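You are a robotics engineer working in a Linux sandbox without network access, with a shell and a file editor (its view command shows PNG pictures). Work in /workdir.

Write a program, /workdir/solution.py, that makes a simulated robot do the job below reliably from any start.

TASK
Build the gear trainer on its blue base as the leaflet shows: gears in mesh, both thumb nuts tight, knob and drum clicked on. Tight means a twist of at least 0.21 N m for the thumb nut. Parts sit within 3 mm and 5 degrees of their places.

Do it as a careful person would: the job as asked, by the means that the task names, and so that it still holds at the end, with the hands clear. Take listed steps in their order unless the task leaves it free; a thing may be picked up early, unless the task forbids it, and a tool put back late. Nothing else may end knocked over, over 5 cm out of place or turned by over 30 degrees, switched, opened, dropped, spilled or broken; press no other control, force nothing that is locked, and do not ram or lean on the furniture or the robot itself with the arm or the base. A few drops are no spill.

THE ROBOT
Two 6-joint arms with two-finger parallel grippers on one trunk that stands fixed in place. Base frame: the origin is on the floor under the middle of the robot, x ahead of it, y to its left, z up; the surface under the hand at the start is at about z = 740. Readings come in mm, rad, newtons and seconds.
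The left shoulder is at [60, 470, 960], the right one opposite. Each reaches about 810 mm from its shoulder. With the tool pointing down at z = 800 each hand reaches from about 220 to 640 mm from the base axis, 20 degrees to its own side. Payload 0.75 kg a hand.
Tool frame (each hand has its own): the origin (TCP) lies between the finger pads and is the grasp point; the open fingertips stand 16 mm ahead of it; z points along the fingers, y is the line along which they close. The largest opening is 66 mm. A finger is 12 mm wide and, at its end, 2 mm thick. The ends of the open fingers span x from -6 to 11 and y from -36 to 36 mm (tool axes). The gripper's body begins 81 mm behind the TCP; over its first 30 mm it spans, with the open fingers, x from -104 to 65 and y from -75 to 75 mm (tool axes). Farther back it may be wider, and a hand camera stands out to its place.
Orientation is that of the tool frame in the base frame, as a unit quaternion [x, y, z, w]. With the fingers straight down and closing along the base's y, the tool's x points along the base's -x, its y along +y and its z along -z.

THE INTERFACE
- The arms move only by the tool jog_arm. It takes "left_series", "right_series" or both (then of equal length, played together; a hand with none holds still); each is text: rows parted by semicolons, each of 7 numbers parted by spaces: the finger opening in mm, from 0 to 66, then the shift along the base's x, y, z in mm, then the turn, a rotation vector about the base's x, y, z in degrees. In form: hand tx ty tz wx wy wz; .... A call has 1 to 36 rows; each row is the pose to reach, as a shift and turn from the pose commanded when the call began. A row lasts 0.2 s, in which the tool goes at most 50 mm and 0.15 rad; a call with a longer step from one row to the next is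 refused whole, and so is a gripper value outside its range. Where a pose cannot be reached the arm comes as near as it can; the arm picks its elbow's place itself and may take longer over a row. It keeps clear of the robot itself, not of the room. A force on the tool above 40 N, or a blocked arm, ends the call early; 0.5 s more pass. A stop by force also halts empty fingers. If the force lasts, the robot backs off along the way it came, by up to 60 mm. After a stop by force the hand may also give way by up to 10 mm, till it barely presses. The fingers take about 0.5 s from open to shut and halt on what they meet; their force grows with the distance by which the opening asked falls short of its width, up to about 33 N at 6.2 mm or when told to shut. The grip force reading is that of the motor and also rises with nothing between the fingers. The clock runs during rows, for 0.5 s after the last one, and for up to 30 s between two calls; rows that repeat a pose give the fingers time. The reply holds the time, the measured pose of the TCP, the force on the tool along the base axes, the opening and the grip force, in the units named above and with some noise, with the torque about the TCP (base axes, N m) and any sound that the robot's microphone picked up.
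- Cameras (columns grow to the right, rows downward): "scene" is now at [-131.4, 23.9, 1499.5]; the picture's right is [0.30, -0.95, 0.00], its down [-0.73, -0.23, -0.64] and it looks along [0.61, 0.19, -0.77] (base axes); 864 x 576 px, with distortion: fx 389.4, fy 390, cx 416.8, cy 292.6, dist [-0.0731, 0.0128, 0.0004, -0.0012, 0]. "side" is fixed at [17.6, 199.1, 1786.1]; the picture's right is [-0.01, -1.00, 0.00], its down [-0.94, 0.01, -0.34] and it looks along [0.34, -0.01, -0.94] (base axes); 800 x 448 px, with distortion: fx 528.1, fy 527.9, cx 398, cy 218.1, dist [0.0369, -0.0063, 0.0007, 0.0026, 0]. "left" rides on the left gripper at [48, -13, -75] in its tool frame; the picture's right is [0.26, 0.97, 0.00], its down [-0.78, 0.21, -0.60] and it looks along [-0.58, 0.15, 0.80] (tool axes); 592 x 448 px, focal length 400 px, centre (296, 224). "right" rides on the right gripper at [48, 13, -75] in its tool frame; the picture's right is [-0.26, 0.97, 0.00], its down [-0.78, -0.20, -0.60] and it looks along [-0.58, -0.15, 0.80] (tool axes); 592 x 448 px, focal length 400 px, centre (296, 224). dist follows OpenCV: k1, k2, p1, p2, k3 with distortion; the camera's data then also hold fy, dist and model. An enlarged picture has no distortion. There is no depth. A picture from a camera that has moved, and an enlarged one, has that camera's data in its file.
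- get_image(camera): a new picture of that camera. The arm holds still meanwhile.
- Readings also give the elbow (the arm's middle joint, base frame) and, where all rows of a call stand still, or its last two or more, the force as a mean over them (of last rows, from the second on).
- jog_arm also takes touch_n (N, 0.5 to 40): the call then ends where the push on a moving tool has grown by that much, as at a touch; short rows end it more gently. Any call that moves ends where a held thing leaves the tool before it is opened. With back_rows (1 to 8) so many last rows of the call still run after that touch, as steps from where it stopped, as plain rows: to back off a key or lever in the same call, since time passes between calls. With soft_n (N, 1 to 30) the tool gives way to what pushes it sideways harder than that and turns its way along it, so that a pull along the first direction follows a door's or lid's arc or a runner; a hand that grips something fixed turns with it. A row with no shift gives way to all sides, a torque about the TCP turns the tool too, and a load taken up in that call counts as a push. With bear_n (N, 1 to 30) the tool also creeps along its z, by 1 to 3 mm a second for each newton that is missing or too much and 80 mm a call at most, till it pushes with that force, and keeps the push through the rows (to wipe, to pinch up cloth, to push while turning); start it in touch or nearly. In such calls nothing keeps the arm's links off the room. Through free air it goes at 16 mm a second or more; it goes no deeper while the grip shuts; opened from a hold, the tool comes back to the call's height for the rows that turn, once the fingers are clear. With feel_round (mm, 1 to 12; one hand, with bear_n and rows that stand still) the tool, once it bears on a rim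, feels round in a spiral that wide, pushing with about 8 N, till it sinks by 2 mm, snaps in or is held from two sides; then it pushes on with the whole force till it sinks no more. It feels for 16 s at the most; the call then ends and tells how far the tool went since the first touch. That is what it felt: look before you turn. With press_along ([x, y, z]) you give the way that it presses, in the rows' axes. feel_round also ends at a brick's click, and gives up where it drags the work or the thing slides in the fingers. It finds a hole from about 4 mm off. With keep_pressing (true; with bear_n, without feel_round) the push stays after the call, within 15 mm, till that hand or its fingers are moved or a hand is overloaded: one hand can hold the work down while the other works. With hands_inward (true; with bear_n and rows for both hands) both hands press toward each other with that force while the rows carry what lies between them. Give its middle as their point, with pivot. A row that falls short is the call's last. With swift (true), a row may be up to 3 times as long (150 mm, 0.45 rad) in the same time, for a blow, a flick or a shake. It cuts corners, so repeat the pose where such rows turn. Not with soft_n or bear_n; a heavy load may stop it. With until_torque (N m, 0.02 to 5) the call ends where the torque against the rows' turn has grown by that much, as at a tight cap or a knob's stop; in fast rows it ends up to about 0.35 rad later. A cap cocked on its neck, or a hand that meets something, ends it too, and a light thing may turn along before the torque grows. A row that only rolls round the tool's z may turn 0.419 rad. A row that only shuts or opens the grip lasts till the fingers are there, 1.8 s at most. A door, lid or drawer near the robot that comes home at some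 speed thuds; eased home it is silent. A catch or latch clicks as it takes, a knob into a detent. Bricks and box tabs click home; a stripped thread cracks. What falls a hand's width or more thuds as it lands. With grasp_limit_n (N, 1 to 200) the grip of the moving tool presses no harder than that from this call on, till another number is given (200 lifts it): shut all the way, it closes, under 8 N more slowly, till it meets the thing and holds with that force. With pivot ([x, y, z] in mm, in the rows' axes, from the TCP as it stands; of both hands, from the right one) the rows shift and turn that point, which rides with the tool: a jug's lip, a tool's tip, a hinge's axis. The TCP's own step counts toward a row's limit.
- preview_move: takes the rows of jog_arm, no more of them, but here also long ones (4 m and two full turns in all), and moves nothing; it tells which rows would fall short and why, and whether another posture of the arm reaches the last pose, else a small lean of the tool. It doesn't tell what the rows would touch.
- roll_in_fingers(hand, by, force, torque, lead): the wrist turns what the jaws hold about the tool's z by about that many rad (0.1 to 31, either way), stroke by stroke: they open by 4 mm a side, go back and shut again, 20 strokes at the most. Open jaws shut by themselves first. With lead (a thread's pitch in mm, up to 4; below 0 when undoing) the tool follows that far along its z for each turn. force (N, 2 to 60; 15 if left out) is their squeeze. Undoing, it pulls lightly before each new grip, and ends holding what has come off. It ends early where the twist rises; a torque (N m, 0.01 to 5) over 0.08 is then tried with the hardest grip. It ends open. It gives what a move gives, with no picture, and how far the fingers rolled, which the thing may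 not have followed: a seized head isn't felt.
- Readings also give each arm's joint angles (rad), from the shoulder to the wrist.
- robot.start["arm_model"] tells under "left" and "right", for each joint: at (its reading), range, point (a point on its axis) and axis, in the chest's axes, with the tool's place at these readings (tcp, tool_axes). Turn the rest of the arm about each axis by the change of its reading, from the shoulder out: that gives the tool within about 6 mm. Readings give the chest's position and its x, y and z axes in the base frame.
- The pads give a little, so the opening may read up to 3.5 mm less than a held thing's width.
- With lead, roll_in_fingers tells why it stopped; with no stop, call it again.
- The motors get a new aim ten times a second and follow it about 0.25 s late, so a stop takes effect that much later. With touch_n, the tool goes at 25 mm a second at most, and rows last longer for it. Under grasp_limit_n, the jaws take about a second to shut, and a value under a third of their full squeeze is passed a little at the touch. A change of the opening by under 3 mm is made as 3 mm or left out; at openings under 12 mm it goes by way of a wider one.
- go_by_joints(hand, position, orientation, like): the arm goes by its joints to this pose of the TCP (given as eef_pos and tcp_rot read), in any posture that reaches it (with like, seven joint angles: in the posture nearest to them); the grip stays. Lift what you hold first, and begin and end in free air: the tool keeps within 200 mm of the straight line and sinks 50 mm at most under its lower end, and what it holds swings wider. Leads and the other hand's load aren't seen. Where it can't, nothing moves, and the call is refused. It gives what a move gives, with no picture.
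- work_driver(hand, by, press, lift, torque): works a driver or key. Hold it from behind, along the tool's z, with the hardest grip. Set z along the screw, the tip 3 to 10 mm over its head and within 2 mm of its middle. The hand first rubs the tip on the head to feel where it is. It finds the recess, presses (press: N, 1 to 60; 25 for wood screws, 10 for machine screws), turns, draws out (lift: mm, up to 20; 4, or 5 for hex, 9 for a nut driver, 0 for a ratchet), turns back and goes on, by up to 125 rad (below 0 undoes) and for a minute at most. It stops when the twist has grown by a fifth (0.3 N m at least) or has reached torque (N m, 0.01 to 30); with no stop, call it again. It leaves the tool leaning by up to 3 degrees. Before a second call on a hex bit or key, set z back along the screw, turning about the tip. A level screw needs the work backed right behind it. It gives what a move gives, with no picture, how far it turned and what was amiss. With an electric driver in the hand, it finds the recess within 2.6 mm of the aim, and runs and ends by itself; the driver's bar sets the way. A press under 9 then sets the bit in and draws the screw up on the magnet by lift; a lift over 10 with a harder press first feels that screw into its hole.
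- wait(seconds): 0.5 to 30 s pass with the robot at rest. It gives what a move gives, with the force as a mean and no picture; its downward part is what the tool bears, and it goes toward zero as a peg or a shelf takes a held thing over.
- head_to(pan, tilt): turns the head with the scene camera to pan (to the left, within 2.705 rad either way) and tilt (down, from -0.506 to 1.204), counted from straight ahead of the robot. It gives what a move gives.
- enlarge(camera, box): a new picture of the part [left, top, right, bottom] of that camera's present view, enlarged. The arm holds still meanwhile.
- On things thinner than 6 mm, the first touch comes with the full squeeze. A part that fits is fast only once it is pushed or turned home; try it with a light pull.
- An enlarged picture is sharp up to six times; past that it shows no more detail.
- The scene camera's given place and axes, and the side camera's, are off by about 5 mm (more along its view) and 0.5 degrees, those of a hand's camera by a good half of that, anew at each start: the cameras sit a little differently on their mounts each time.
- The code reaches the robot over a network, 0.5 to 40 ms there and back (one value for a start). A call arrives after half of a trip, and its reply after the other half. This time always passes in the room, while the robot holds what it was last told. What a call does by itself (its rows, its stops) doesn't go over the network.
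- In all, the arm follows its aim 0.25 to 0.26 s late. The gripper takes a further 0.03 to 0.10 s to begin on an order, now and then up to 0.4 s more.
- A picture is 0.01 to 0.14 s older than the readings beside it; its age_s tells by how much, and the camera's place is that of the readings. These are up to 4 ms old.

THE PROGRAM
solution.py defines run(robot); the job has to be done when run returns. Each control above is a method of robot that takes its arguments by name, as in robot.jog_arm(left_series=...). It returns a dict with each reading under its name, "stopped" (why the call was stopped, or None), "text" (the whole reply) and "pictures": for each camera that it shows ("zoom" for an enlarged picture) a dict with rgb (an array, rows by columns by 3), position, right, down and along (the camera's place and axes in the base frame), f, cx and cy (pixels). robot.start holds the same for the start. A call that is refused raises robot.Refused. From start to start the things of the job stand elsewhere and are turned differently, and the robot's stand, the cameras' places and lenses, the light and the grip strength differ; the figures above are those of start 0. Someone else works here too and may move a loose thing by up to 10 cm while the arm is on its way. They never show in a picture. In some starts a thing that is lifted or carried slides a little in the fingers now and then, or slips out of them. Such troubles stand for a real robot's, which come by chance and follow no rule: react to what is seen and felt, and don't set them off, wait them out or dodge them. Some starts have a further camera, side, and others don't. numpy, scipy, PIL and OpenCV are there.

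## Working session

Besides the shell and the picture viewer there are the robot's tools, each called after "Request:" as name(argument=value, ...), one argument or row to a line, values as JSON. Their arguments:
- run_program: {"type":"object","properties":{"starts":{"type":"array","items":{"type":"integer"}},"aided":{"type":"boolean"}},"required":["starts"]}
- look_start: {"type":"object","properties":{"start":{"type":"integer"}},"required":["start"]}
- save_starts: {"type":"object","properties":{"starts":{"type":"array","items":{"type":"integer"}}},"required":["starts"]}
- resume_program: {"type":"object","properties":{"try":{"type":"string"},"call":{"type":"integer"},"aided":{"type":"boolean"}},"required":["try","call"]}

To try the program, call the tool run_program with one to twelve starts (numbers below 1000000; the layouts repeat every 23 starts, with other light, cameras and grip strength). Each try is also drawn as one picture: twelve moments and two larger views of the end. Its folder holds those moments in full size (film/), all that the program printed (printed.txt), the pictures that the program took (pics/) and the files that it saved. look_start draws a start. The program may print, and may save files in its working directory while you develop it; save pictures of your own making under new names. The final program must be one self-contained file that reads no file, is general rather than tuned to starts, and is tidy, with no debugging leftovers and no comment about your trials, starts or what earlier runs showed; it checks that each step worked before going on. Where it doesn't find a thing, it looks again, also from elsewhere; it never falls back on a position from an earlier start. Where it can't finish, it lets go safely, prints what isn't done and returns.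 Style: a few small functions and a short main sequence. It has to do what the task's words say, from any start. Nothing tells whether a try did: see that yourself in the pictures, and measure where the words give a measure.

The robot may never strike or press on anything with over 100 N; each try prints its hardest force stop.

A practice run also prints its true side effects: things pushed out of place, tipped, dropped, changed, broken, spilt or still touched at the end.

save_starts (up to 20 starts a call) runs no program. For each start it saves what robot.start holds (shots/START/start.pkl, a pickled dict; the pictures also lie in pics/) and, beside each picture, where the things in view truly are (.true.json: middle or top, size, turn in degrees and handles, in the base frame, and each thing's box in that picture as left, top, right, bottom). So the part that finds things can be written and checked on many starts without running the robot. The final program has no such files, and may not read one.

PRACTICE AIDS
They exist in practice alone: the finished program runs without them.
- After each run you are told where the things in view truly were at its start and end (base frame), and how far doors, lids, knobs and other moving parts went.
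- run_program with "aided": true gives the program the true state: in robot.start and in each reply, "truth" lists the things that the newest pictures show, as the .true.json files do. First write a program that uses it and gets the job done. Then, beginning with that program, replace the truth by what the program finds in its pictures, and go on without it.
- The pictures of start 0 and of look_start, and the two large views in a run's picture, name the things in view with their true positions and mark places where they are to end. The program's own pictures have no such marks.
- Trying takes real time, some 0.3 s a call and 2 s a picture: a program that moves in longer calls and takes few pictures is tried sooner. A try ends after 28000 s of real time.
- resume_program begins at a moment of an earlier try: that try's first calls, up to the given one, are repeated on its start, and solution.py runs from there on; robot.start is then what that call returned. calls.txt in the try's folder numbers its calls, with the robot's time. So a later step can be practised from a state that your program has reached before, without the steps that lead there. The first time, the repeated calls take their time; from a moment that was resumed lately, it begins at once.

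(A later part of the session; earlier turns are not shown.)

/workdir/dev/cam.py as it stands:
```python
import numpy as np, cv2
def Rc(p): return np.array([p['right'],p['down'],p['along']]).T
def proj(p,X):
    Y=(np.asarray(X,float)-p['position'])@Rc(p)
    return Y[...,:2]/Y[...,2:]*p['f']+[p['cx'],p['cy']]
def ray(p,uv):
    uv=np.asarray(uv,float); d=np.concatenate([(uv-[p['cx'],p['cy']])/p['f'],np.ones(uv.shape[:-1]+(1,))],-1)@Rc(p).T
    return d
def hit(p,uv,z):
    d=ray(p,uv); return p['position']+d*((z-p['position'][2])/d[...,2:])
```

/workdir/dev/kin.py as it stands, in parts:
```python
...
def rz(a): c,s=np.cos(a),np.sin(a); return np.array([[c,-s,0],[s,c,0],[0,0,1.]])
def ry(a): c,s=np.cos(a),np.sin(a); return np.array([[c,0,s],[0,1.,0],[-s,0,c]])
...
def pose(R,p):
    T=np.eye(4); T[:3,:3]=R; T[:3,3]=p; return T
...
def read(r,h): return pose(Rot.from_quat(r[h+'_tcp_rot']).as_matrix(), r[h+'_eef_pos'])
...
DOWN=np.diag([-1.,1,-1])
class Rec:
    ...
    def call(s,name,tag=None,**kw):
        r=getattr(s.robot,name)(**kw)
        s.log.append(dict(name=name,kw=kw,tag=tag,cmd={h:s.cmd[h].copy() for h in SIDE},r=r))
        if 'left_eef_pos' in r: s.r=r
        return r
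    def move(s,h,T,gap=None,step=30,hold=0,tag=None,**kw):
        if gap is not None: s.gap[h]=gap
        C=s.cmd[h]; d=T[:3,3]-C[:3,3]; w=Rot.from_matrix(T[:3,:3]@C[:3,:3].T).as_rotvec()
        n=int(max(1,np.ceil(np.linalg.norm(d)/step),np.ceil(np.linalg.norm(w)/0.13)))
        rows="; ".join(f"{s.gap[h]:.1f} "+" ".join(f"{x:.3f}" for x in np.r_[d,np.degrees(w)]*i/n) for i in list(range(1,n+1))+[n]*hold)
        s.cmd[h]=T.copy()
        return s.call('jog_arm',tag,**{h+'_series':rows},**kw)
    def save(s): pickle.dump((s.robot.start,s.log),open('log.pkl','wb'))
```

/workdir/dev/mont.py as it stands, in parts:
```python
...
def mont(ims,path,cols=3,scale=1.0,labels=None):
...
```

View /tmp/a.png

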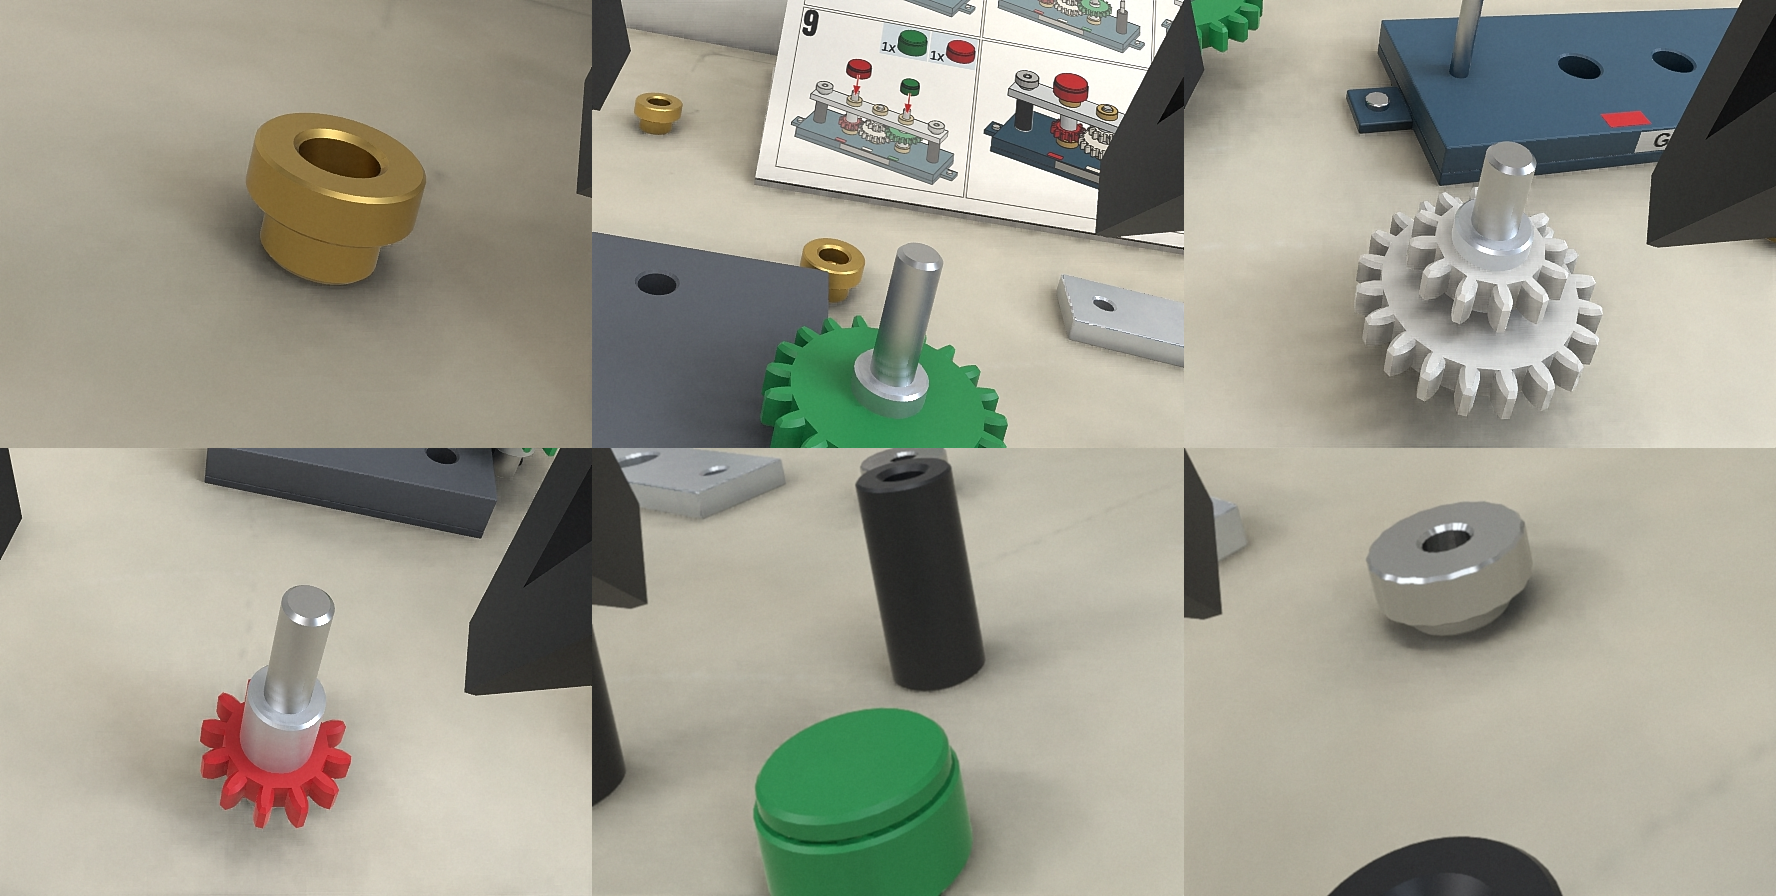

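```bash
cd /workdir
cat > solution.py <<'EOF'
import sys; sys.path.insert(0,'/workdir/dev')
from kin import *
from cam import proj
def run(robot):
    b=Rec(robot)
    b.move('right',pose(DOWN,[330,-400,1000]))
    h='left'
    P=np.array([300,200,1080.])
    sc=robot.start['pictures']['scene']
    d=P-sc['position']; d/=np.linalg.norm(d); az=np.arctan2(d[1],d[0]); el=np.arcsin(-d[2])
    for yaw in (0,-90):
        R=rz(az)@ry(el)@rz(np.radians(yaw))@DOWN
        T=pose(R,P); b.move(h,T,gap=40,hold=2)
        u,v=proj(sc,P-R[:,2]*50)
        b.call('enlarge','g',camera='scene',box=[int(u-108),int(v-72),int(u+108),int(v+72)])
    b.move(h,pose(rz(-0.7)@DOWN,[330,-0,900]))
    b.move(h,pose(rz(-0.7)@DOWN,[330,50,830]))
    for g in (66,45,25,12):
        b.move(h,b.cmd[h],gap=g,hold=3)
        b.call('get_image',('gap',g),camera=h)
    b.save()
EOF
```

```text
(no output)
```

Request:
run_program(
  starts=[0],
)

```text
start 0: the program ran to its end; ended at 19 s after 15 calls; force stops 0; side effects: none; picture: runs/008_start0/film.png
truly, at the start (base frame, mm): brass bush middle [346.0, 116.0, 748.0], turned -64.0 degrees; brass bush middle [357.0, 585.0, 748.0], turned 105.0 degrees; brass bush middle [256.0, 364.0, 748.0], turned -83.0 degrees; brass bush middle [583.0, 382.0, 748.0], turned 131.0 degrees; brass bush middle [362.0, 168.0, 748.0], turned 103.0 degrees; brass bush middle [713.0, 482.0, 748.0], turned -30.0 degrees; red gear shaft middle [290.0, 456.0, 782.0], turned -151.0 degrees; white gear shaft middle [336.0, 300.0, 776.0], turned 109.0 degrees; green gear shaft middle [473.0, 373.0, 782.0], turned -105.0 degrees; bearing bridge middle [578.0, 159.0, 745.0], turned -98.0 degrees; spacer pillar middle [484.0, -102.0, 762.0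], turned -17.0 degrees; spacer pillar middle [424.0, -59.0, 762.0], turned 155.0 degrees; thumb nut middle [285.0, -9.0, 747.0], turned -87.0 degrees; thumb nut middle [575.0, -24.0, 747.0], turned -147.0 degrees; hand knob middle [300.0, -184.0, 748.0], turned 111.0 degrees; output drum middle [431.0, -128.0, 748.0], turned 168.0 degrees
truly, at the end (base frame, mm): brass bush middle [346.0, 116.0, 748.0], turned -64.0 degrees; brass bush middle [357.0, 585.0, 748.0], turned 105.0 degrees; brass bush middle [256.0, 364.0, 748.0], turned -83.0 degrees; brass bush middle [583.0, 382.0, 748.0], turned 131.0 degrees; brass bush middle [362.0, 168.0, 748.0], turned 103.0 degrees; brass bush middle [713.0, 482.0, 748.0], turned -30.0 degrees; red gear shaft middle [290.0, 456.0, 782.0], turned -151.0 degrees; white gear shaft middle [336.0, 300.0, 776.0], turned 109.0 degrees; green gear shaft middle [473.0, 373.0, 782.0], turned -105.0 degrees; bearing bridge middle [578.0, 159.0, 745.0], turned -98.0 degrees; spacer pillar middle [484.0, -102.0, 762.0], turned -17.0 degrees; spacer pillar middle [424.0, -59.0, 762.0], turned 155.0 degrees; thumb nut middle [285.0, -9.0, 747.0], turned -87.0 degrees; thumb nut middle [575.0, -24.0, 747.0], turned -147.0 degrees; hand knob middle [300.0, -184.0, 748.0], turned 111.0 degrees; output drum middle [431.0, -128.0, 748.0], turned 168.0 degrees
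```

```bash
cd /workdir; d=$(ls -d runs/* | tail -1); python3 - $d <<'EOF'
import sys; sys.path.insert(0,'/workdir/dev')
from kin import *; from mont import mont; from cam import *
st,log=pickle.load(open(sys.argv[1]+'/log.pkl','rb'))
im=[]
for i,l in enumerate(log):
    if l['name']=='enlarge':
        p=l['r']['pictures']['zoom']; T=read(log[i-1]['r'],'left'); a=(255*(p['rgb']/255.)**0.5).astype(np.uint8)
        k=1 if not im else 0
        for z in range(-120,21,20):
            for x in range(-100,101,20):
                X=np.zeros(3); X[k]=x; X[2]=z
                u,v=proj(p,T[:3,:3]@X+T[:3,3]); cv2.circle(a,(int(u),int(v)),3 if (x==0 and z==0) else 1,(255,0,0),-1)
        im.append(a)
mont(im,'/tmp/a.png',2,1)
im=[(255*(l['r']['pictures']['left']['rgb']/255.)**0.5).astype(np.uint8) for l in log if l['name']=='get_image']
mont(im,'/tmp/b.png',2,1)
print([log[i-1]['r']['left_finger_gap'] for i,l in enumerate(log) if l['name']=='get_image'])
EOF
```

```text
[66.1, 45.1, 24.8, 11.9]
```

View /tmp/a.png

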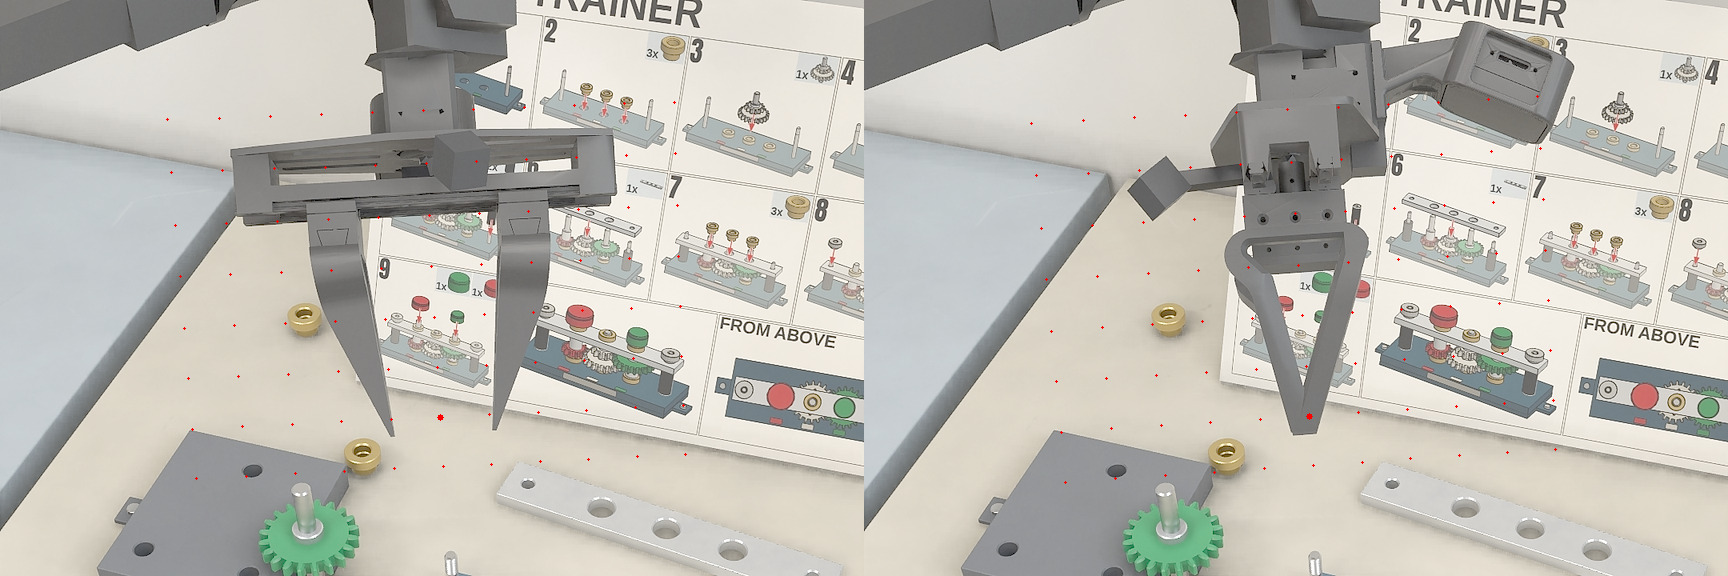

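View /tmp/b.png

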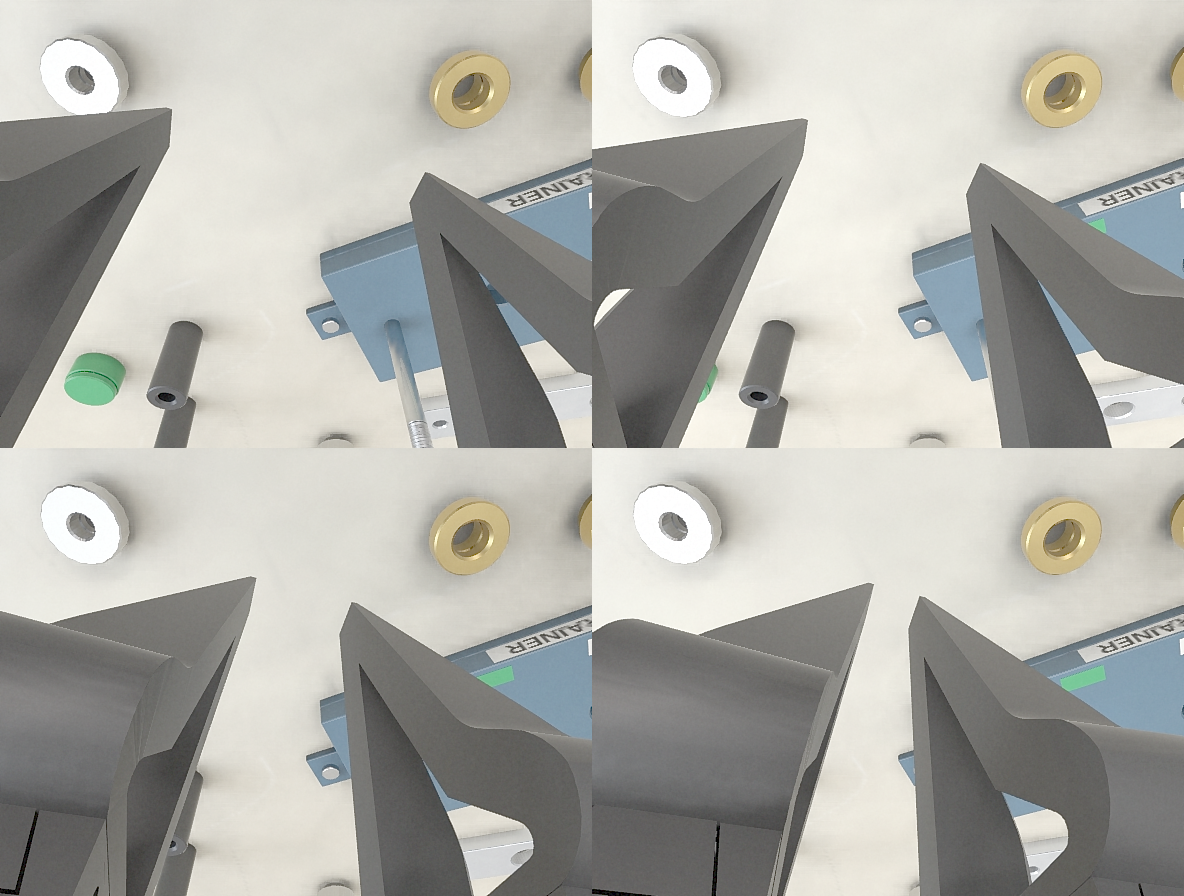

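```bash
mkdir -p /workdir/src && cd /workdir && cat > src/a_geometry.py <<'EOF'
"""Builds the gear trainer with two soft arms, guided by model-based vision.

Lengths are in mm. Poses are 4 x 4 matrices in the robot's base frame. A part's own frame has its
origin in the middle of its underside, and z points up when the part is the right way up.
"""
from dataclasses import dataclass, field
from itertools import product

import cv2
import numpy as np
from numpy import radians as rad
from numpy.linalg import inv, norm
from scipy.spatial import ConvexHull
from scipy.spatial.transform import Rotation

# ---------------------------------------------------------------- geometry

X, Y, Z = np.eye(3)
HANDS = ("left", "right")
SIDE = {"left": -1, "right": 1}
TABLE = 740.0


def turn(vector):
    return cv2.Rodrigues(np.asarray(vector, float))[0]


def turn_of(rotation):
    return Rotation.from_matrix(rotation[:3, :3]).as_rotvec()


def pose(rotation=None, place=(0, 0, 0)):
    result = np.eye(4)
    result[:3, 3] = place
    if rotation is not None:
        result[:3, :3] = rotation
    return result


def shift(x, y, z):
    return pose(place=(x, y, z))


def spin(axis, degrees):
    return pose(turn(axis * rad(degrees)))


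def apply(frame, points):
    return np.asarray(points, float) @ frame[:3, :3].T + frame[:3, 3]


def unit(vectors):
    return vectors / np.maximum(norm(vectors, axis=-1, keepdims=True), 1e-9)


def angle(a, b):
    return np.degrees(np.arctan2(norm(np.cross(a, b)), np.dot(a, b)))


def turn_between(a, b):
    return turn(unit(np.cross(a, b)) * rad(angle(a, b)))


def nudged(frame, step, about):
    """The frame turned by step[3:] about a point and shifted by step[:3]."""
    rotation = turn(step[3:])
    return pose(rotation, about + step[:3] - rotation @ about) @ frame


def step_between(old, new, about):
    change = new @ inv(old)
    return np.r_[apply(change, about) - about, turn_of(change)]


def circle(count, phase=0.0):
    a = np.arange(count) * 2 * np.pi / count + phase
    return np.c_[np.cos(a), np.sin(a), np.zeros(count)]
EOF
cat > src/b_shapes.py <<'EOF'


# ---------------------------------------------------------------- shapes

class Shape:
    """A rigid thing as the cameras see it: edge samples, round rods, convex solids, colour spots."""

    def __init__(self):
        self.edges = np.zeros((0, 4, 3))      # point, tangent, normals of the two faces
        self.rods = []                        # foot, radius, height
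        self.solids = []                      # face planes of each convex piece
        self.corners = np.zeros((0, 3))
        self.spots = {}                       # colour -> points and normals

    def add_edges(self, points, tangent, one, other):
        samples = np.stack(np.broadcast_arrays(points, tangent, one, other), 1)
        self.edges = np.concatenate([self.edges, samples])
        return self

    def line(self, a, b, one, other, gap=2.0):
        a, b = np.asarray(a, float), np.asarray(b, float)
        count = int(norm(b - a) / gap + 0.77) or 1
        along = (np.arange(count)[:, None] + 0.5) / count
        return self.add_edges(a + along * (b - a), unit(b - a), one, other)

    def outline(self, points, normal, gap=2.0):
        for a, b in zip(points, np.roll(points, -1, 0)):
            self.line(a, b, normal, normal, gap)
        return self

    def paint(self, colour, points, normal):
        spots = np.stack(np.broadcast_arrays(np.asarray(points, float), normal), 1)
        self.spots[colour] = np.concatenate([self.spots.get(colour, spots[:0]), spots])
        return self

    def solid(self, points):
        points = np.asarray(points, float)
        self.solids.append(np.unique(ConvexHull(points).equations.round(5), axis=0))
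        self.corners = np.concatenate([self.corners, points])
        return self

    def drum(self, radius, low, high, at=(0, 0, 0)):
        ring = circle(12) * radius + at
        return self.solid(np.r_[ring + low * Z, ring + high * Z])

    def box(self, low, high, gap=None):
        """A box; with a gap, its edges are sampled too, all but those of its underside."""
        corners = np.array(list(product(*zip(low, high))), float)
        middle = corners.mean(0)
        for a, b in product(corners, repeat=2) if gap else ():
            if np.count_nonzero(b - a) == 1 and (b - a).sum() > 0 and b[2] > low[2]:
                faces = np.diag(np.sign(a - middle))[a == b]
                self.line(a, b, *faces, gap)
        return self.solid(corners)

    def rings(self, profile, at=(0, 0, 0)):
        """The corner circles of a turned profile that runs anticlockwise in (radius, height)."""
        profile = np.array(profile, float)
        normals = unit(np.diff(profile, axis=0) @ [[0, -1], [1, 0]])
        for (radius, height), one, other in zip(profile[1:-1], normals, normals[1:]):
            out = circle(int(radius * 2.5 + 12.1))
            if one[0] * other[1] < one[1] * other[0]:       # a hollow corner shows with its wall
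                one = other = max(one, other, key=lambda n: abs(n[0]))
            self.add_edges(out * radius + height * Z + at, np.cross(Z, out),
                           out * one[0] + one[1] * Z, out * other[0] + other[1] * Z)
        return self

    def turned(self, profile, colour, at=(0, 0, 0)):
        for (r0, z0), (r1, z1) in zip(profile, profile[1:]):
            if r0 == r1 and z1 > z0:
                self.rods.append((np.add(at, z0 * Z), r0, z1 - z0))
                self.drum(r0, z0, z1, at)
                for height in np.linspace(z0, z1, int((z1 - z0) / 6) + 3)[1:-1]:
                    self.paint(colour, circle(10) * r0 + height * Z + at, circle(10))
            elif z0 == z1 and abs(r0 - r1) > 3:
                self.paint(colour, circle(12) * (r0 + r1) / 2 + z0 * Z + at, Z * np.sign(r0 - r1))
        return self.rings(profile, at)

    def hole(self, at, radius, chamfer):
        return self.rings([(radius + 9, 0), (radius + chamfer, 0), (radius, -chamfer), (radius, -9)], at)

    def gear(self, teeth, low, high, colour):
        pitch = 1.5 * teeth
        tooth = np.array([(-3.7, -1.8), (0, -1.8), (2.5, -0.8), (2.5, 0.8), (0, 1.8), (-3.7, 1.8)]) + (pitch, 0)
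        rim = np.concatenate([out * tooth[:, :1] + np.cross(Z, out) * tooth[:, 1:] for out in circle(teeth)])
        for height, normal in ((low, -Z), (high, Z)):
            self.outline(rim + height * Z, normal, 4.0)
            self.paint(colour, circle(teeth) * (pitch - 6) + height * Z, normal)
        self.paint(colour, circle(teeth) * (pitch + 2) + (low + high) / 2 * Z, circle(teeth))
        return self.drum(pitch + 1, low, high)
EOF
cat > src/c_vision.py <<'EOF'


# ---------------------------------------------------------------- seeing

def ramp(values, low, high):
    return np.clip((values - low) / (high - low), 0, 1)


class View:
    """A picture with its camera's pose, and the maps that shapes are matched against."""

    def __init__(self, picture, frame=None):
        self.rgb = picture["rgb"].astype(np.float32)
        self.f, self.centre = picture["f"], np.array([picture["cx"], picture["cy"]])
        self.size = np.array(self.rgb.shape[1::-1])
        axes = Rotation.from_matrix(np.c_[picture["right"], picture["down"], picture["along"]])
        self.frame = pose(axes.as_matrix(), picture["position"]) if frame is None else frame
        self.tone = cv2.GaussianBlur(np.sqrt(self.rgb + 8) * 16, (0, 0), 0.7)
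        self.maps = {}

    @property
    def eye(self):
        return self.frame[:3, 3]

    def pixels(self, points):
        seen = (points - self.eye) @ self.frame[:3, :3]
        return seen[..., :2] / np.maximum(seen[..., 2:], 1) * self.f + self.centre

    def rays(self, pixels):
        flat = (np.asarray(pixels, float) - self.centre) / self.f
        return np.concatenate([flat, np.ones_like(flat[..., :1])], -1) @ self.frame[:3, :3].T

    def at_height(self, pixels, height):
        rays = self.rays(pixels)
        return self.eye + rays * (height - self.eye[2]) / rays[..., 2:]

    def inside(self, pixels, border=3):
        return ((pixels > border) & (pixels < self.size - 1 - border)).all(-1)

    def scale(self, point):
        """Pixels to the millimetre at a point."""
        return self.f / max((point - self.eye) @ self.frame[:3, 2], 1)

    def directions(self, blur):
        """Edge directions as doubled-angle vectors: of length 1 on an edge, 0 on a plain surface."""
        if blur not in self.maps:
            tone = cv2.GaussianBlur(self.tone, (0, 0), max(blur * 0.6, 0.5))
            gx, gy = (cv2.Sobel(tone, -1, *order) / 8 for order in ((1, 0), (0, 1)))
            xx, yy, xy = (gx * gx).sum(2), (gy * gy).sum(2), (gx * gy).sum(2)
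            field_ = np.dstack([xx - yy, 2 * xy]) / (xx + yy + 9 / max(blur, 1))[..., None]
            self.maps[blur] = cv2.GaussianBlur(field_, (0, 0), max(blur * 0.6, 0.3))
        return self.maps[blur]


def sample(image, pixels):
    pixels = np.asarray(pixels, np.float32)
    grid = pixels.reshape(len(pixels), -1, 2)
    values = cv2.remap(image, grid[..., 0], grid[..., 1], cv2.INTER_LINEAR, borderMode=cv2.BORDER_REPLICATE)
    return values.reshape(pixels.shape[:-1] + image.shape[2:])


def hidden(eye, points, things, margin=0.0):
    """Which of the points the things, pairs of shape and pose, hide from the eye."""
    result = np.zeros(len(points), bool)
    for shape, frame in things:
        back = inv(frame)
        start, ends = apply(back, eye), apply(back, points)
        rays = ends - start
        last = 1 - 2.5 / norm(rays, axis=1)
        for planes in shape.solids:
            slope = rays @ planes[:, :3].T
            with np.errstate(divide="ignore", invalid="ignore"):
                meets = (margin - planes[:, 3] - planes[:, :3] @ start) / slope
            enters = np.where(slope < 0, meets, 0).max(1)
            leaves = np.where(slope >= 0, meets, 1).min(1)
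            result |= (enters < leaves) & (enters < last)
    return result


def contour(view, shape, frame, blockers=()):
    """The points and tangents of a shape's edges that show in a view, in the shape's own frame."""
    eye = apply(inv(frame), view.eye)
    facing = np.einsum("nij,nj->ni", shape.edges[:, 2:], unit(eye - shape.edges[:, 0]))
    pieces = [shape.edges[facing.max(1) > 0.08, :2]]
    for foot, radius, height in shape.rods:
        towards = (eye - foot) * (1, 1, 0)
        cos = radius / max(norm(towards), radius)
        heights = np.arange(0.9, height - 0.5, 1.5)[:, None] * Z
        for sign in (-1, 1) if cos < 0.8 else ():
            out = unit(towards) * cos + sign * np.cross(Z, unit(towards)) * np.sqrt(1 - cos * cos)
            pieces.append(np.stack(np.broadcast_arrays(foot + out * radius + heights, Z), 1))
    edges = np.concatenate(pieces)
    edges = edges[view.inside(view.pixels(apply(frame, edges[:, 0])))]
    points = apply(frame, edges[:, 0])
    return edges[~(hidden(view.eye, points, [(shape, frame)]) | hidden(view.eye, points, blockers, 0.7))]


def project_edges(view, edges, frame):
    """Each edge sample's point, its pixel and the edge's normal in the picture."""
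    points = apply(frame, edges[:, 0])
    pixels = view.pixels(points)
    along = unit(view.pixels(apply(frame, edges[:, 0] + 0.1 * edges[:, 1])) - pixels)
    return points, pixels, along @ [[0, 1], [-1, 0]]


def nearest_edges(view, pixels, normals, reach):
    """How far along each normal the picture's best edge lies, and how clear that edge is."""
    offsets = np.arange(-int(2 * reach) - 3, int(2 * reach) + 4)
    lines = pixels[:, None] + offsets[:, None] * normals[:, None]
    along = normals[:, None] @ [[0, 1], [-1, 0]]
    one, middle, other = (sample(view.tone, lines + k * along) for k in (-1, 0, 1))
    mean = (one + middle + other) / 3
    slope = norm(mean[:, 2:] - mean[:, :-2], axis=2) / 2
    aslant = norm(other - one, axis=2)[:, 2:-2] / 2
    before, here, after = slope[:, :-2], slope[:, 1:-1], slope[:, 2:]
    peaks = (here > before) & (here >= after) & (here > 1.5 * aslant)
    clear = peaks * here ** 2 / (here ** 2 + 16)
    places = offsets[2:-2] + np.clip((before - after) / np.minimum(2 * (before + after - 2 * here), -1e-6), -1, 1)
    best = (clear * here ** 0.3 * np.exp(-(places / reach) ** 2 / 2)).argmax(1)
    rows = np.arange(len(pixels))
    return places[rows, best], clear[rows, best]


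def stiffness(sigmas, axes=np.eye(3)):
    """The weight matrix of a pose that is known to sigmas (mm and degrees) along the given axes."""
    both = np.kron(np.eye(2), axes)
    return both @ np.diag(np.r_[sigmas[:3], rad(sigmas[3:])] ** -2.0) @ both.T


def fit(views, shape, frame, sigmas, blockers=(), prior=None, about=None, reaches=(5, 3, 2, 1.5, 1.2)):
    """Refines a pose by the edges in the views. Returns it with the share of edges that agree."""
    prior = frame if prior is None else prior
    about = apply(frame, shape.corners.mean(0)) if about is None else about
    spring = stiffness(sigmas) if np.ndim(sigmas) == 1 else sigmas
    agreement, shown = 0.0, []
    for k, reach in enumerate(np.repeat(reaches, 2)):
        if k % 4 == 0:
            shown = [(view, edges) for view in views if len(edges := contour(view, shape, frame, blockers)) > 8]
        if not shown:
            return frame, 0.0
        slopes, errors, clears = [], [], []
        for view, edges in shown:
            points, pixels, normals = project_edges(view, edges, frame)
            error, clear = nearest_edges(view, pixels, normals, reach)
            depth = (points - view.eye) @ view.frame[:3, 2:3]
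            push = np.c_[normals * view.f, -((pixels - view.centre) * normals).sum(1)] @ view.frame[:3, :3].T / depth
            slopes.append(np.c_[push, np.cross(points - about, push)])
            errors.append(error)
            clears.append(clear)
        slope, error, clear = map(np.concatenate, (slopes, errors, clears))
        step, pull = np.zeros(6), spring @ step_between(frame, prior, about)
        for width in (reach, reach * 0.6, reach * 0.5):
            weight = clear / (1 + ((error - slope @ step) / width) ** 2) ** 2 / (4 * reach)
            step = np.linalg.solve(slope.T * weight @ slope + spring, slope.T * weight @ error + pull)
        frame = nudged(frame, step, about)
        agreement = np.sum(clear * np.exp(-((error - slope @ step) / 1.2) ** 2)) / (len(error) + 10)
    return frame, agreement


def slide(view, shape, frame, span, blur, blockers=()):
    """Slides a shape's outline over the picture by up to span pixels: best score and its shift."""
    edges = contour(view, shape, frame, blockers)
    if len(edges) < 12:
        return -1.0, np.zeros(2)
    edges = edges[np.linspace(0, len(edges) - 1, min(len(edges), 160)).astype(int)]
    _, pixels, normals = project_edges(view, edges, frame)
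    doubled = np.c_[normals[:, 0] ** 2 - normals[:, 1] ** 2, 2 * normals.prod(1)].astype(np.float32)
    line = np.linspace(-span, span, 2 * int(np.ceil(span / max(blur, 1))) + 1)
    shifts = np.array(list(product(line, line)))
    scores = np.einsum("nsk,nk->s", sample(view.directions(blur), pixels[:, None] + shifts), doubled)
    return scores.max() / (len(edges) + 10), shifts[scores.argmax()]
EOF
cat > dev/load.py <<'EOF'
import glob, sys, pickle
def load(g, upto='z'):
    for f in sorted(glob.glob('/workdir/src/*.py')):
        if f.split('/')[-1][0] <= upto: exec(compile(open(f).read(), f, 'exec'), g)
EOF
cat > dev/dbg.py <<'EOF'
import cv2, numpy as np
def overlay(g, view, things, blockers=(), k=1, gamma=0.7):
    a=(255*(view.rgb/255)**gamma).astype(np.uint8)
    if k!=1: a=cv2.resize(a,None,fx=k,fy=k,interpolation=cv2.INTER_CUBIC)
    cols=[(255,0,255),(0,255,255),(255,255,0),(255,128,0)]
    for i,(s,f) in enumerate(things):
        e=g['contour'](view,s,f,[b for b in blockers if b[0] is not s or b[1] is not f])
        if len(e):
            for u,v in view.pixels(g['apply'](f,e[:,0])):
                cv2.circle(a,(int(((u+.5)*k-.5)*16),int(((v+.5)*k-.5)*16)),12,cols[i%4],-1,cv2.LINE_AA,4)
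    return a
EOF
python3 - <<'EOF'
import sys; sys.path.insert(0,'/workdir/dev')
from load import *; load(globals()); import kin
np.set_printoptions(linewidth=200,suppress=True,precision=2)
st,log=pickle.load(open('runs/008_start0/log.pkl','rb'))
P=[(log[i-1]['r'],l['r']['pictures']['left']) for i,l in enumerate(log) if l['name']=='get_image']
for r,p in P[:1]:
    print(inv(kin.read(r,'left'))@View(p).frame)
print(inv(kin.read(st,'right'))@View(st['pictures']['right']).frame)
M=inv(kin.read(P[0][0],'left'))@View(P[0][1]).frame
v=View(P[0][1],M)
def tri(obs,sign):
    A=np.zeros((3,3)); b=np.zeros(3)
    for g,uv in obs:
        d=unit(v.rays(uv)); Q=np.eye(3)-np.outer(d,d); A+=Q; b+=Q@(v.eye-sign*g/2*Y)
    return np.linalg.solve(A,b)
G=[66.1,45.1,24.8,11.9]
print('A-',tri(zip(G,[(171.5,109),(214.5,120),(255.5,130),(281.5,136)]),-1))
print('B-',tri(zip(G[:2],[(170,146),(212,154)]),-1))
print('V-',tri(zip(G[:3],[(139,166),(191,176),(238,186)]),-1))
print('A+',tri(zip(G,[(426,172),(388,163),(352,154),(328,149)]),1))
print('B+',tri(zip(G,[(410,202),(375,193),(340,186),(317,181)]),1))
print('V+',tri(zip(G,[(441,232),(399,223),(359,214),(333,208)]),1))
EOF
```

```text
[[  0.26  -0.78  -0.58  48.44]
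 [  0.97   0.2    0.15 -13.32]
 [ -0.    -0.6    0.8  -74.36]
 [  0.     0.     0.     1.  ]]
[[ -0.26  -0.78  -0.58  48.39]
 [  0.97  -0.21  -0.15  12.3 ]
 [  0.    -0.6    0.8  -74.27]
 [  0.     0.     0.     1.  ]]
A- [ 6.86 -0.13 19.01]
B- [-2.24  0.5  18.14]
V- [ 1.89 -1.42 -0.59]
A+ [ 6.7   0.27 18.89]
B+ [-3.18  0.37 19.12]
V+ [0.58 2.11 1.28]
```

```bash
cd /workdir && cat > dev/calib.py <<'EOF'
import numpy as np
def refine(g, build, p0, sig, reaches=(5,4,3,2,1.5,1.2,1.2), verbose=True):
    """build(p) -> list of (view, shape, frame, blockers). numeric jacobian on all params"""
    p=np.array(p0,float); sig=np.array(sig,float)
    def pix(items):
        out=[]
        for v,s,f,b in items:
            eye=g['apply'](np.linalg.inv(f),v.eye); pcs=[s.edges[:,:2]]
            for foot,r,h in s.rods:
                t=(eye-foot)*(1,1,0); c=r/max(np.linalg.norm(t),r); hs=np.linspace(0.1,0.9,8)[:,None]*h*g['Z']
                for sg in (-1,1):
                    o=g['unit'](t)*c+sg*np.cross(g['Z'],g['unit'](t))*np.sqrt(1-c*c)
                    pcs.append(np.stack(np.broadcast_arrays(foot+o*r+hs,g['Z']),1))
            e=np.concatenate(pcs); out.append((e,)+g['project_edges'](v,e,f))
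        return out
    for reach in reaches:
        items=build(p); base=pix(items); keep=[]; err=[]; clr=[]
        for (v,s,f,b),(e,P,uv,n) in zip(items,base):
            eye=g['apply'](np.linalg.inv(f),v.eye)
            face=np.ones(len(e),bool); face[:len(s.edges)]=np.einsum('nij,nj->ni',s.edges[:,2:],g['unit'](eye-s.edges[:,0])).max(1)>0.08
            k=face&v.inside(uv)&~g['hidden'](v.eye,P,[(s,f)])&~g['hidden'](v.eye,P,b,0.7); keep.append(k)
            if k.sum():
                a,c=g['nearest_edges'](v,uv[k],n[k],reach); err.append(a); clr.append(c)
        err=np.concatenate(err); clr=np.concatenate(clr); J=np.zeros((len(err),len(p)))
        for i in range(len(p)):
            for d in (1e-3*sig[i],-1e-3*sig[i]):
                q=p.copy(); q[i]+=d
                try:
                    J[:,i]=np.concatenate([((b2[2]-b1[2])*b1[3]).sum(1)[k] for b1,b2,k in zip(base,pix(build(q)),keep)])/d; break
                except ValueError: pass
        st=np.zeros(len(p))
        for w in (reach,reach*.6,reach*.5):
            W=clr/(1+((err-J@st)/w)**2)**2/(4*reach); H=J.T*W@J+np.diag(sig**-2)
            st=np.linalg.solve(H,J.T*W@err+(p0-p)/sig**2)
        p+=st
    if verbose: print('agree',np.mean(clr*np.exp(-((err-J@st)/1.2)**2)).round(2),'n',len(err))
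    return p,np.sqrt(np.diag(np.linalg.inv(H)))
EOF
cat > /tmp/f.py <<'EOF'
import sys; sys.path.insert(0,'/workdir/dev')
from load import *; load(globals()); import kin
from calib import refine; from dbg import overlay; from mont import mont
np.set_printoptions(linewidth=200,suppress=True,precision=2)
def mount(h):
    s=SIDE[h]; fw=unit(np.array([-48,-13*s,75-9.0])); 
    return s
P=[]
for run in ('008','005'):
    st,log=pickle.load(open(f'runs/{run}_start0/log.pkl','rb'))
    P+=[(log[i-1]['r'],l['r']['pictures']['left']) for i,l in enumerate(log) if l['name']=='get_image' and l['tag'][0]=='gap' and l['tag'][1]>0]
Ms={h:[] for h in HANDS}; S=[]
for s in range(12):
    d=pickle.load(open(f'shots/{s}/start.pkl','rb')); S.append(d)
    for h in HANDS: Ms[h].append(inv(kin.read(d,h))@View(d['pictures'][h]).frame)
M={}
for h in HANDS:
    m=np.mean(Ms[h],0); M[h]=pose(Rotation.from_matrix(m[:3,:3]).as_matrix(),m[:3,3]); print(np.round(M[h],4).tolist(), np.std(Ms[h],0)[:3,3], [d['pictures'][h]['f'] for d in S][:5])
def fingers(p,gap):
    zt,xa,xb,y0,t,xc,xd,y1,y2=p; s=Shape()
    for sg in (-1,1):
        tip=np.array([(xa,y0,zt),(xb,y0,zt),(xb,y0+t,zt),(xa,y0+t,zt)]); root=np.array([(xc,y1,-30),(xd,y1,-30),(xd,y2,-30),(xc,y2,-30)])
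        tip,root=[(a+gap/2*Y)*(1,sg,1) for a in (tip,root)]
        s.line(tip[0],root[0],-sg*Y,-sg*Y,1.5).line(tip[2],root[2],X,X,1.5).line(tip[0],tip[1],-sg*Y,-sg*Y,0.8).line(tip[1],tip[2],X,X,0.5)
    return s
V=[View(p,M['left']) for r,p in P]
build=lambda p:[(v,fingers(p,r['left_finger_gap']),np.eye(4),[]) for v,(r,_) in zip(V,P)]
p0=np.array([19,-2.8,6.8,0.2,1.3,-14,18,3.5,17.])
p,sd=refine(globals(),build,p0,[3]*9,(14,10,8,5,4,3,2,1.5,1.2)); print(p,sd)
ims=[overlay(globals(),v,[(s,f)]) for v,s,f,b in build(p)[:3]]
O=[]
for d in S:
    for h in HANDS:
        v=View(d['pictures'][h],M[h]); s=fingers(p,d[h+'_finger_gap'])
        sc,sh=slide(v,s,np.eye(4),40,2); F=shift(*(M[h][:3,:2]@sh/v.scale(15*Z)))
        F,a=fit([v],s,F,[5,5,5,.3,.3,.3],prior=np.eye(4),about=v.eye,reaches=(10,6,3,2,1.2))
        O.append(step_between(np.eye(4),F,15*Z)); print(h,O[-1][:3],np.degrees(O[-1][3:]),round(a,2))
        if len(ims)<6: ims.append(overlay(globals(),v,[(s,F)]))
O=np.array(O); print(O.mean(0),O.std(0),O[::2].mean(0),O[1::2].mean(0))
mont(ims,'/tmp/a.png',3,0.9)
EOF
python3 /tmp/f.py
```

```text
[[0.2563, -0.7762, -0.5761, 47.7689], [0.9666, 0.2057, 0.153, -13.2052], [-0.0003, -0.596, 0.803, -74.573], [0.0, 0.0, 0.0, 1.0]] [0.64 0.45 0.12] [400.0, 400.0, 400.0, 400.0, 400.0]
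[[-0.2563, -0.7761, -0.5762, 47.7898], [0.9666, -0.2058, -0.1527, 12.5962], [-0.0001, -0.5961, 0.8029, -74.3954], [0.0, 0.0, 0.0, 1.0]] [0.41 0.32 0.14] [400.0, 400.0, 400.0, 400.0, 400.0]
agree 0.9 n 1011
[ 18.66  -3.68   6.32  -0.06   1.85 -20.2   16.23   4.49  23.13] [0.35 0.26 0.16 0.1  0.27 0.43 0.14 0.17 0.32]
left [-0.05  0.06  0.15] [-0.02  0.04  0.05] 0.89
right [ 0.11 -2.1  -2.87] [ 0.19  0.14 -0.32] 0.83
left [ 2.23  0.6  -1.92] [-0.02  0.14  0.11] 0.87
right [-0.86 -0.64 -3.84] [ 0.1   0.06 -0.03] 0.88
left [ 2.64 -2.83 -5.33] [ 0.07  0.15 -0.03] 0.87
right [ 0.33 -3.78 -0.07] [ 0.11  0.15 -0.04] 0.84
left [-0.29  3.24 -0.52] [-0.02  0.07 -0.07] 0.88
right [ 5.62 -2.99 -2.67] [ 0.16  0.16 -0.08] 0.88
left [ 2.63 -0.37  0.62] [0.03 0.16 0.13] 0.86
right [ 3.08 -0.58 -3.79] [ 0.07  0.11 -0.03] 0.87
left [ 0.51  0.51 -2.97] [-0.19  0.06  0.21] 0.85
right [ 5.85  0.13 -5.81] [ 0.1   0.2  -0.21] 0.86
left [ 0.85  0.57 -1.04] [ 0.2   0.18 -0.31] 0.86
right [ 3.01 -0.73 -1.4 ] [ 0.2   0.14 -0.26] 0.88
left [ 1.51 -1.15 -2.59] [-0.05  0.14  0.17] 0.83
right [ 0.09 -1.76 -3.31] [ 0.07  0.15 -0.05] 0.86
left [ 1.13 -1.86 -1.54] [0.06 0.08 0.02] 0.86
right [ 3.28 -1.11 -3.3 ] [-0.06  0.2   0.11] 0.83
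left [ 6.21  0.63 -4.21] [ 0.16  0.17 -0.22] 0.82
right [ 3.94  0.91 -3.71] [ 0.04  0.11 -0.14] 0.89
left [ 4.31 -0.78 -2.8 ] [-0.15 -0.02  0.28] 0.55
right [ 2.56  1.41 -4.39] [-0.09  0.06 -0.09] 0.89
left [ 0.41 -2.13  1.34] [0.02 0.24 0.02] 0.88
right [ 2.05 -1.08 -3.4 ] [ 0.11 -0.01 -0.05] 0.86
[ 2.13 -0.66 -2.47  0.    0.   -0.  ] [1.98 1.54 1.81 0.   0.   0.  ] [ 1.84 -0.29 -1.73  0.    0.    0.  ] [ 2.42 -1.03 -3.21  0.    0.   -0.  ]
```

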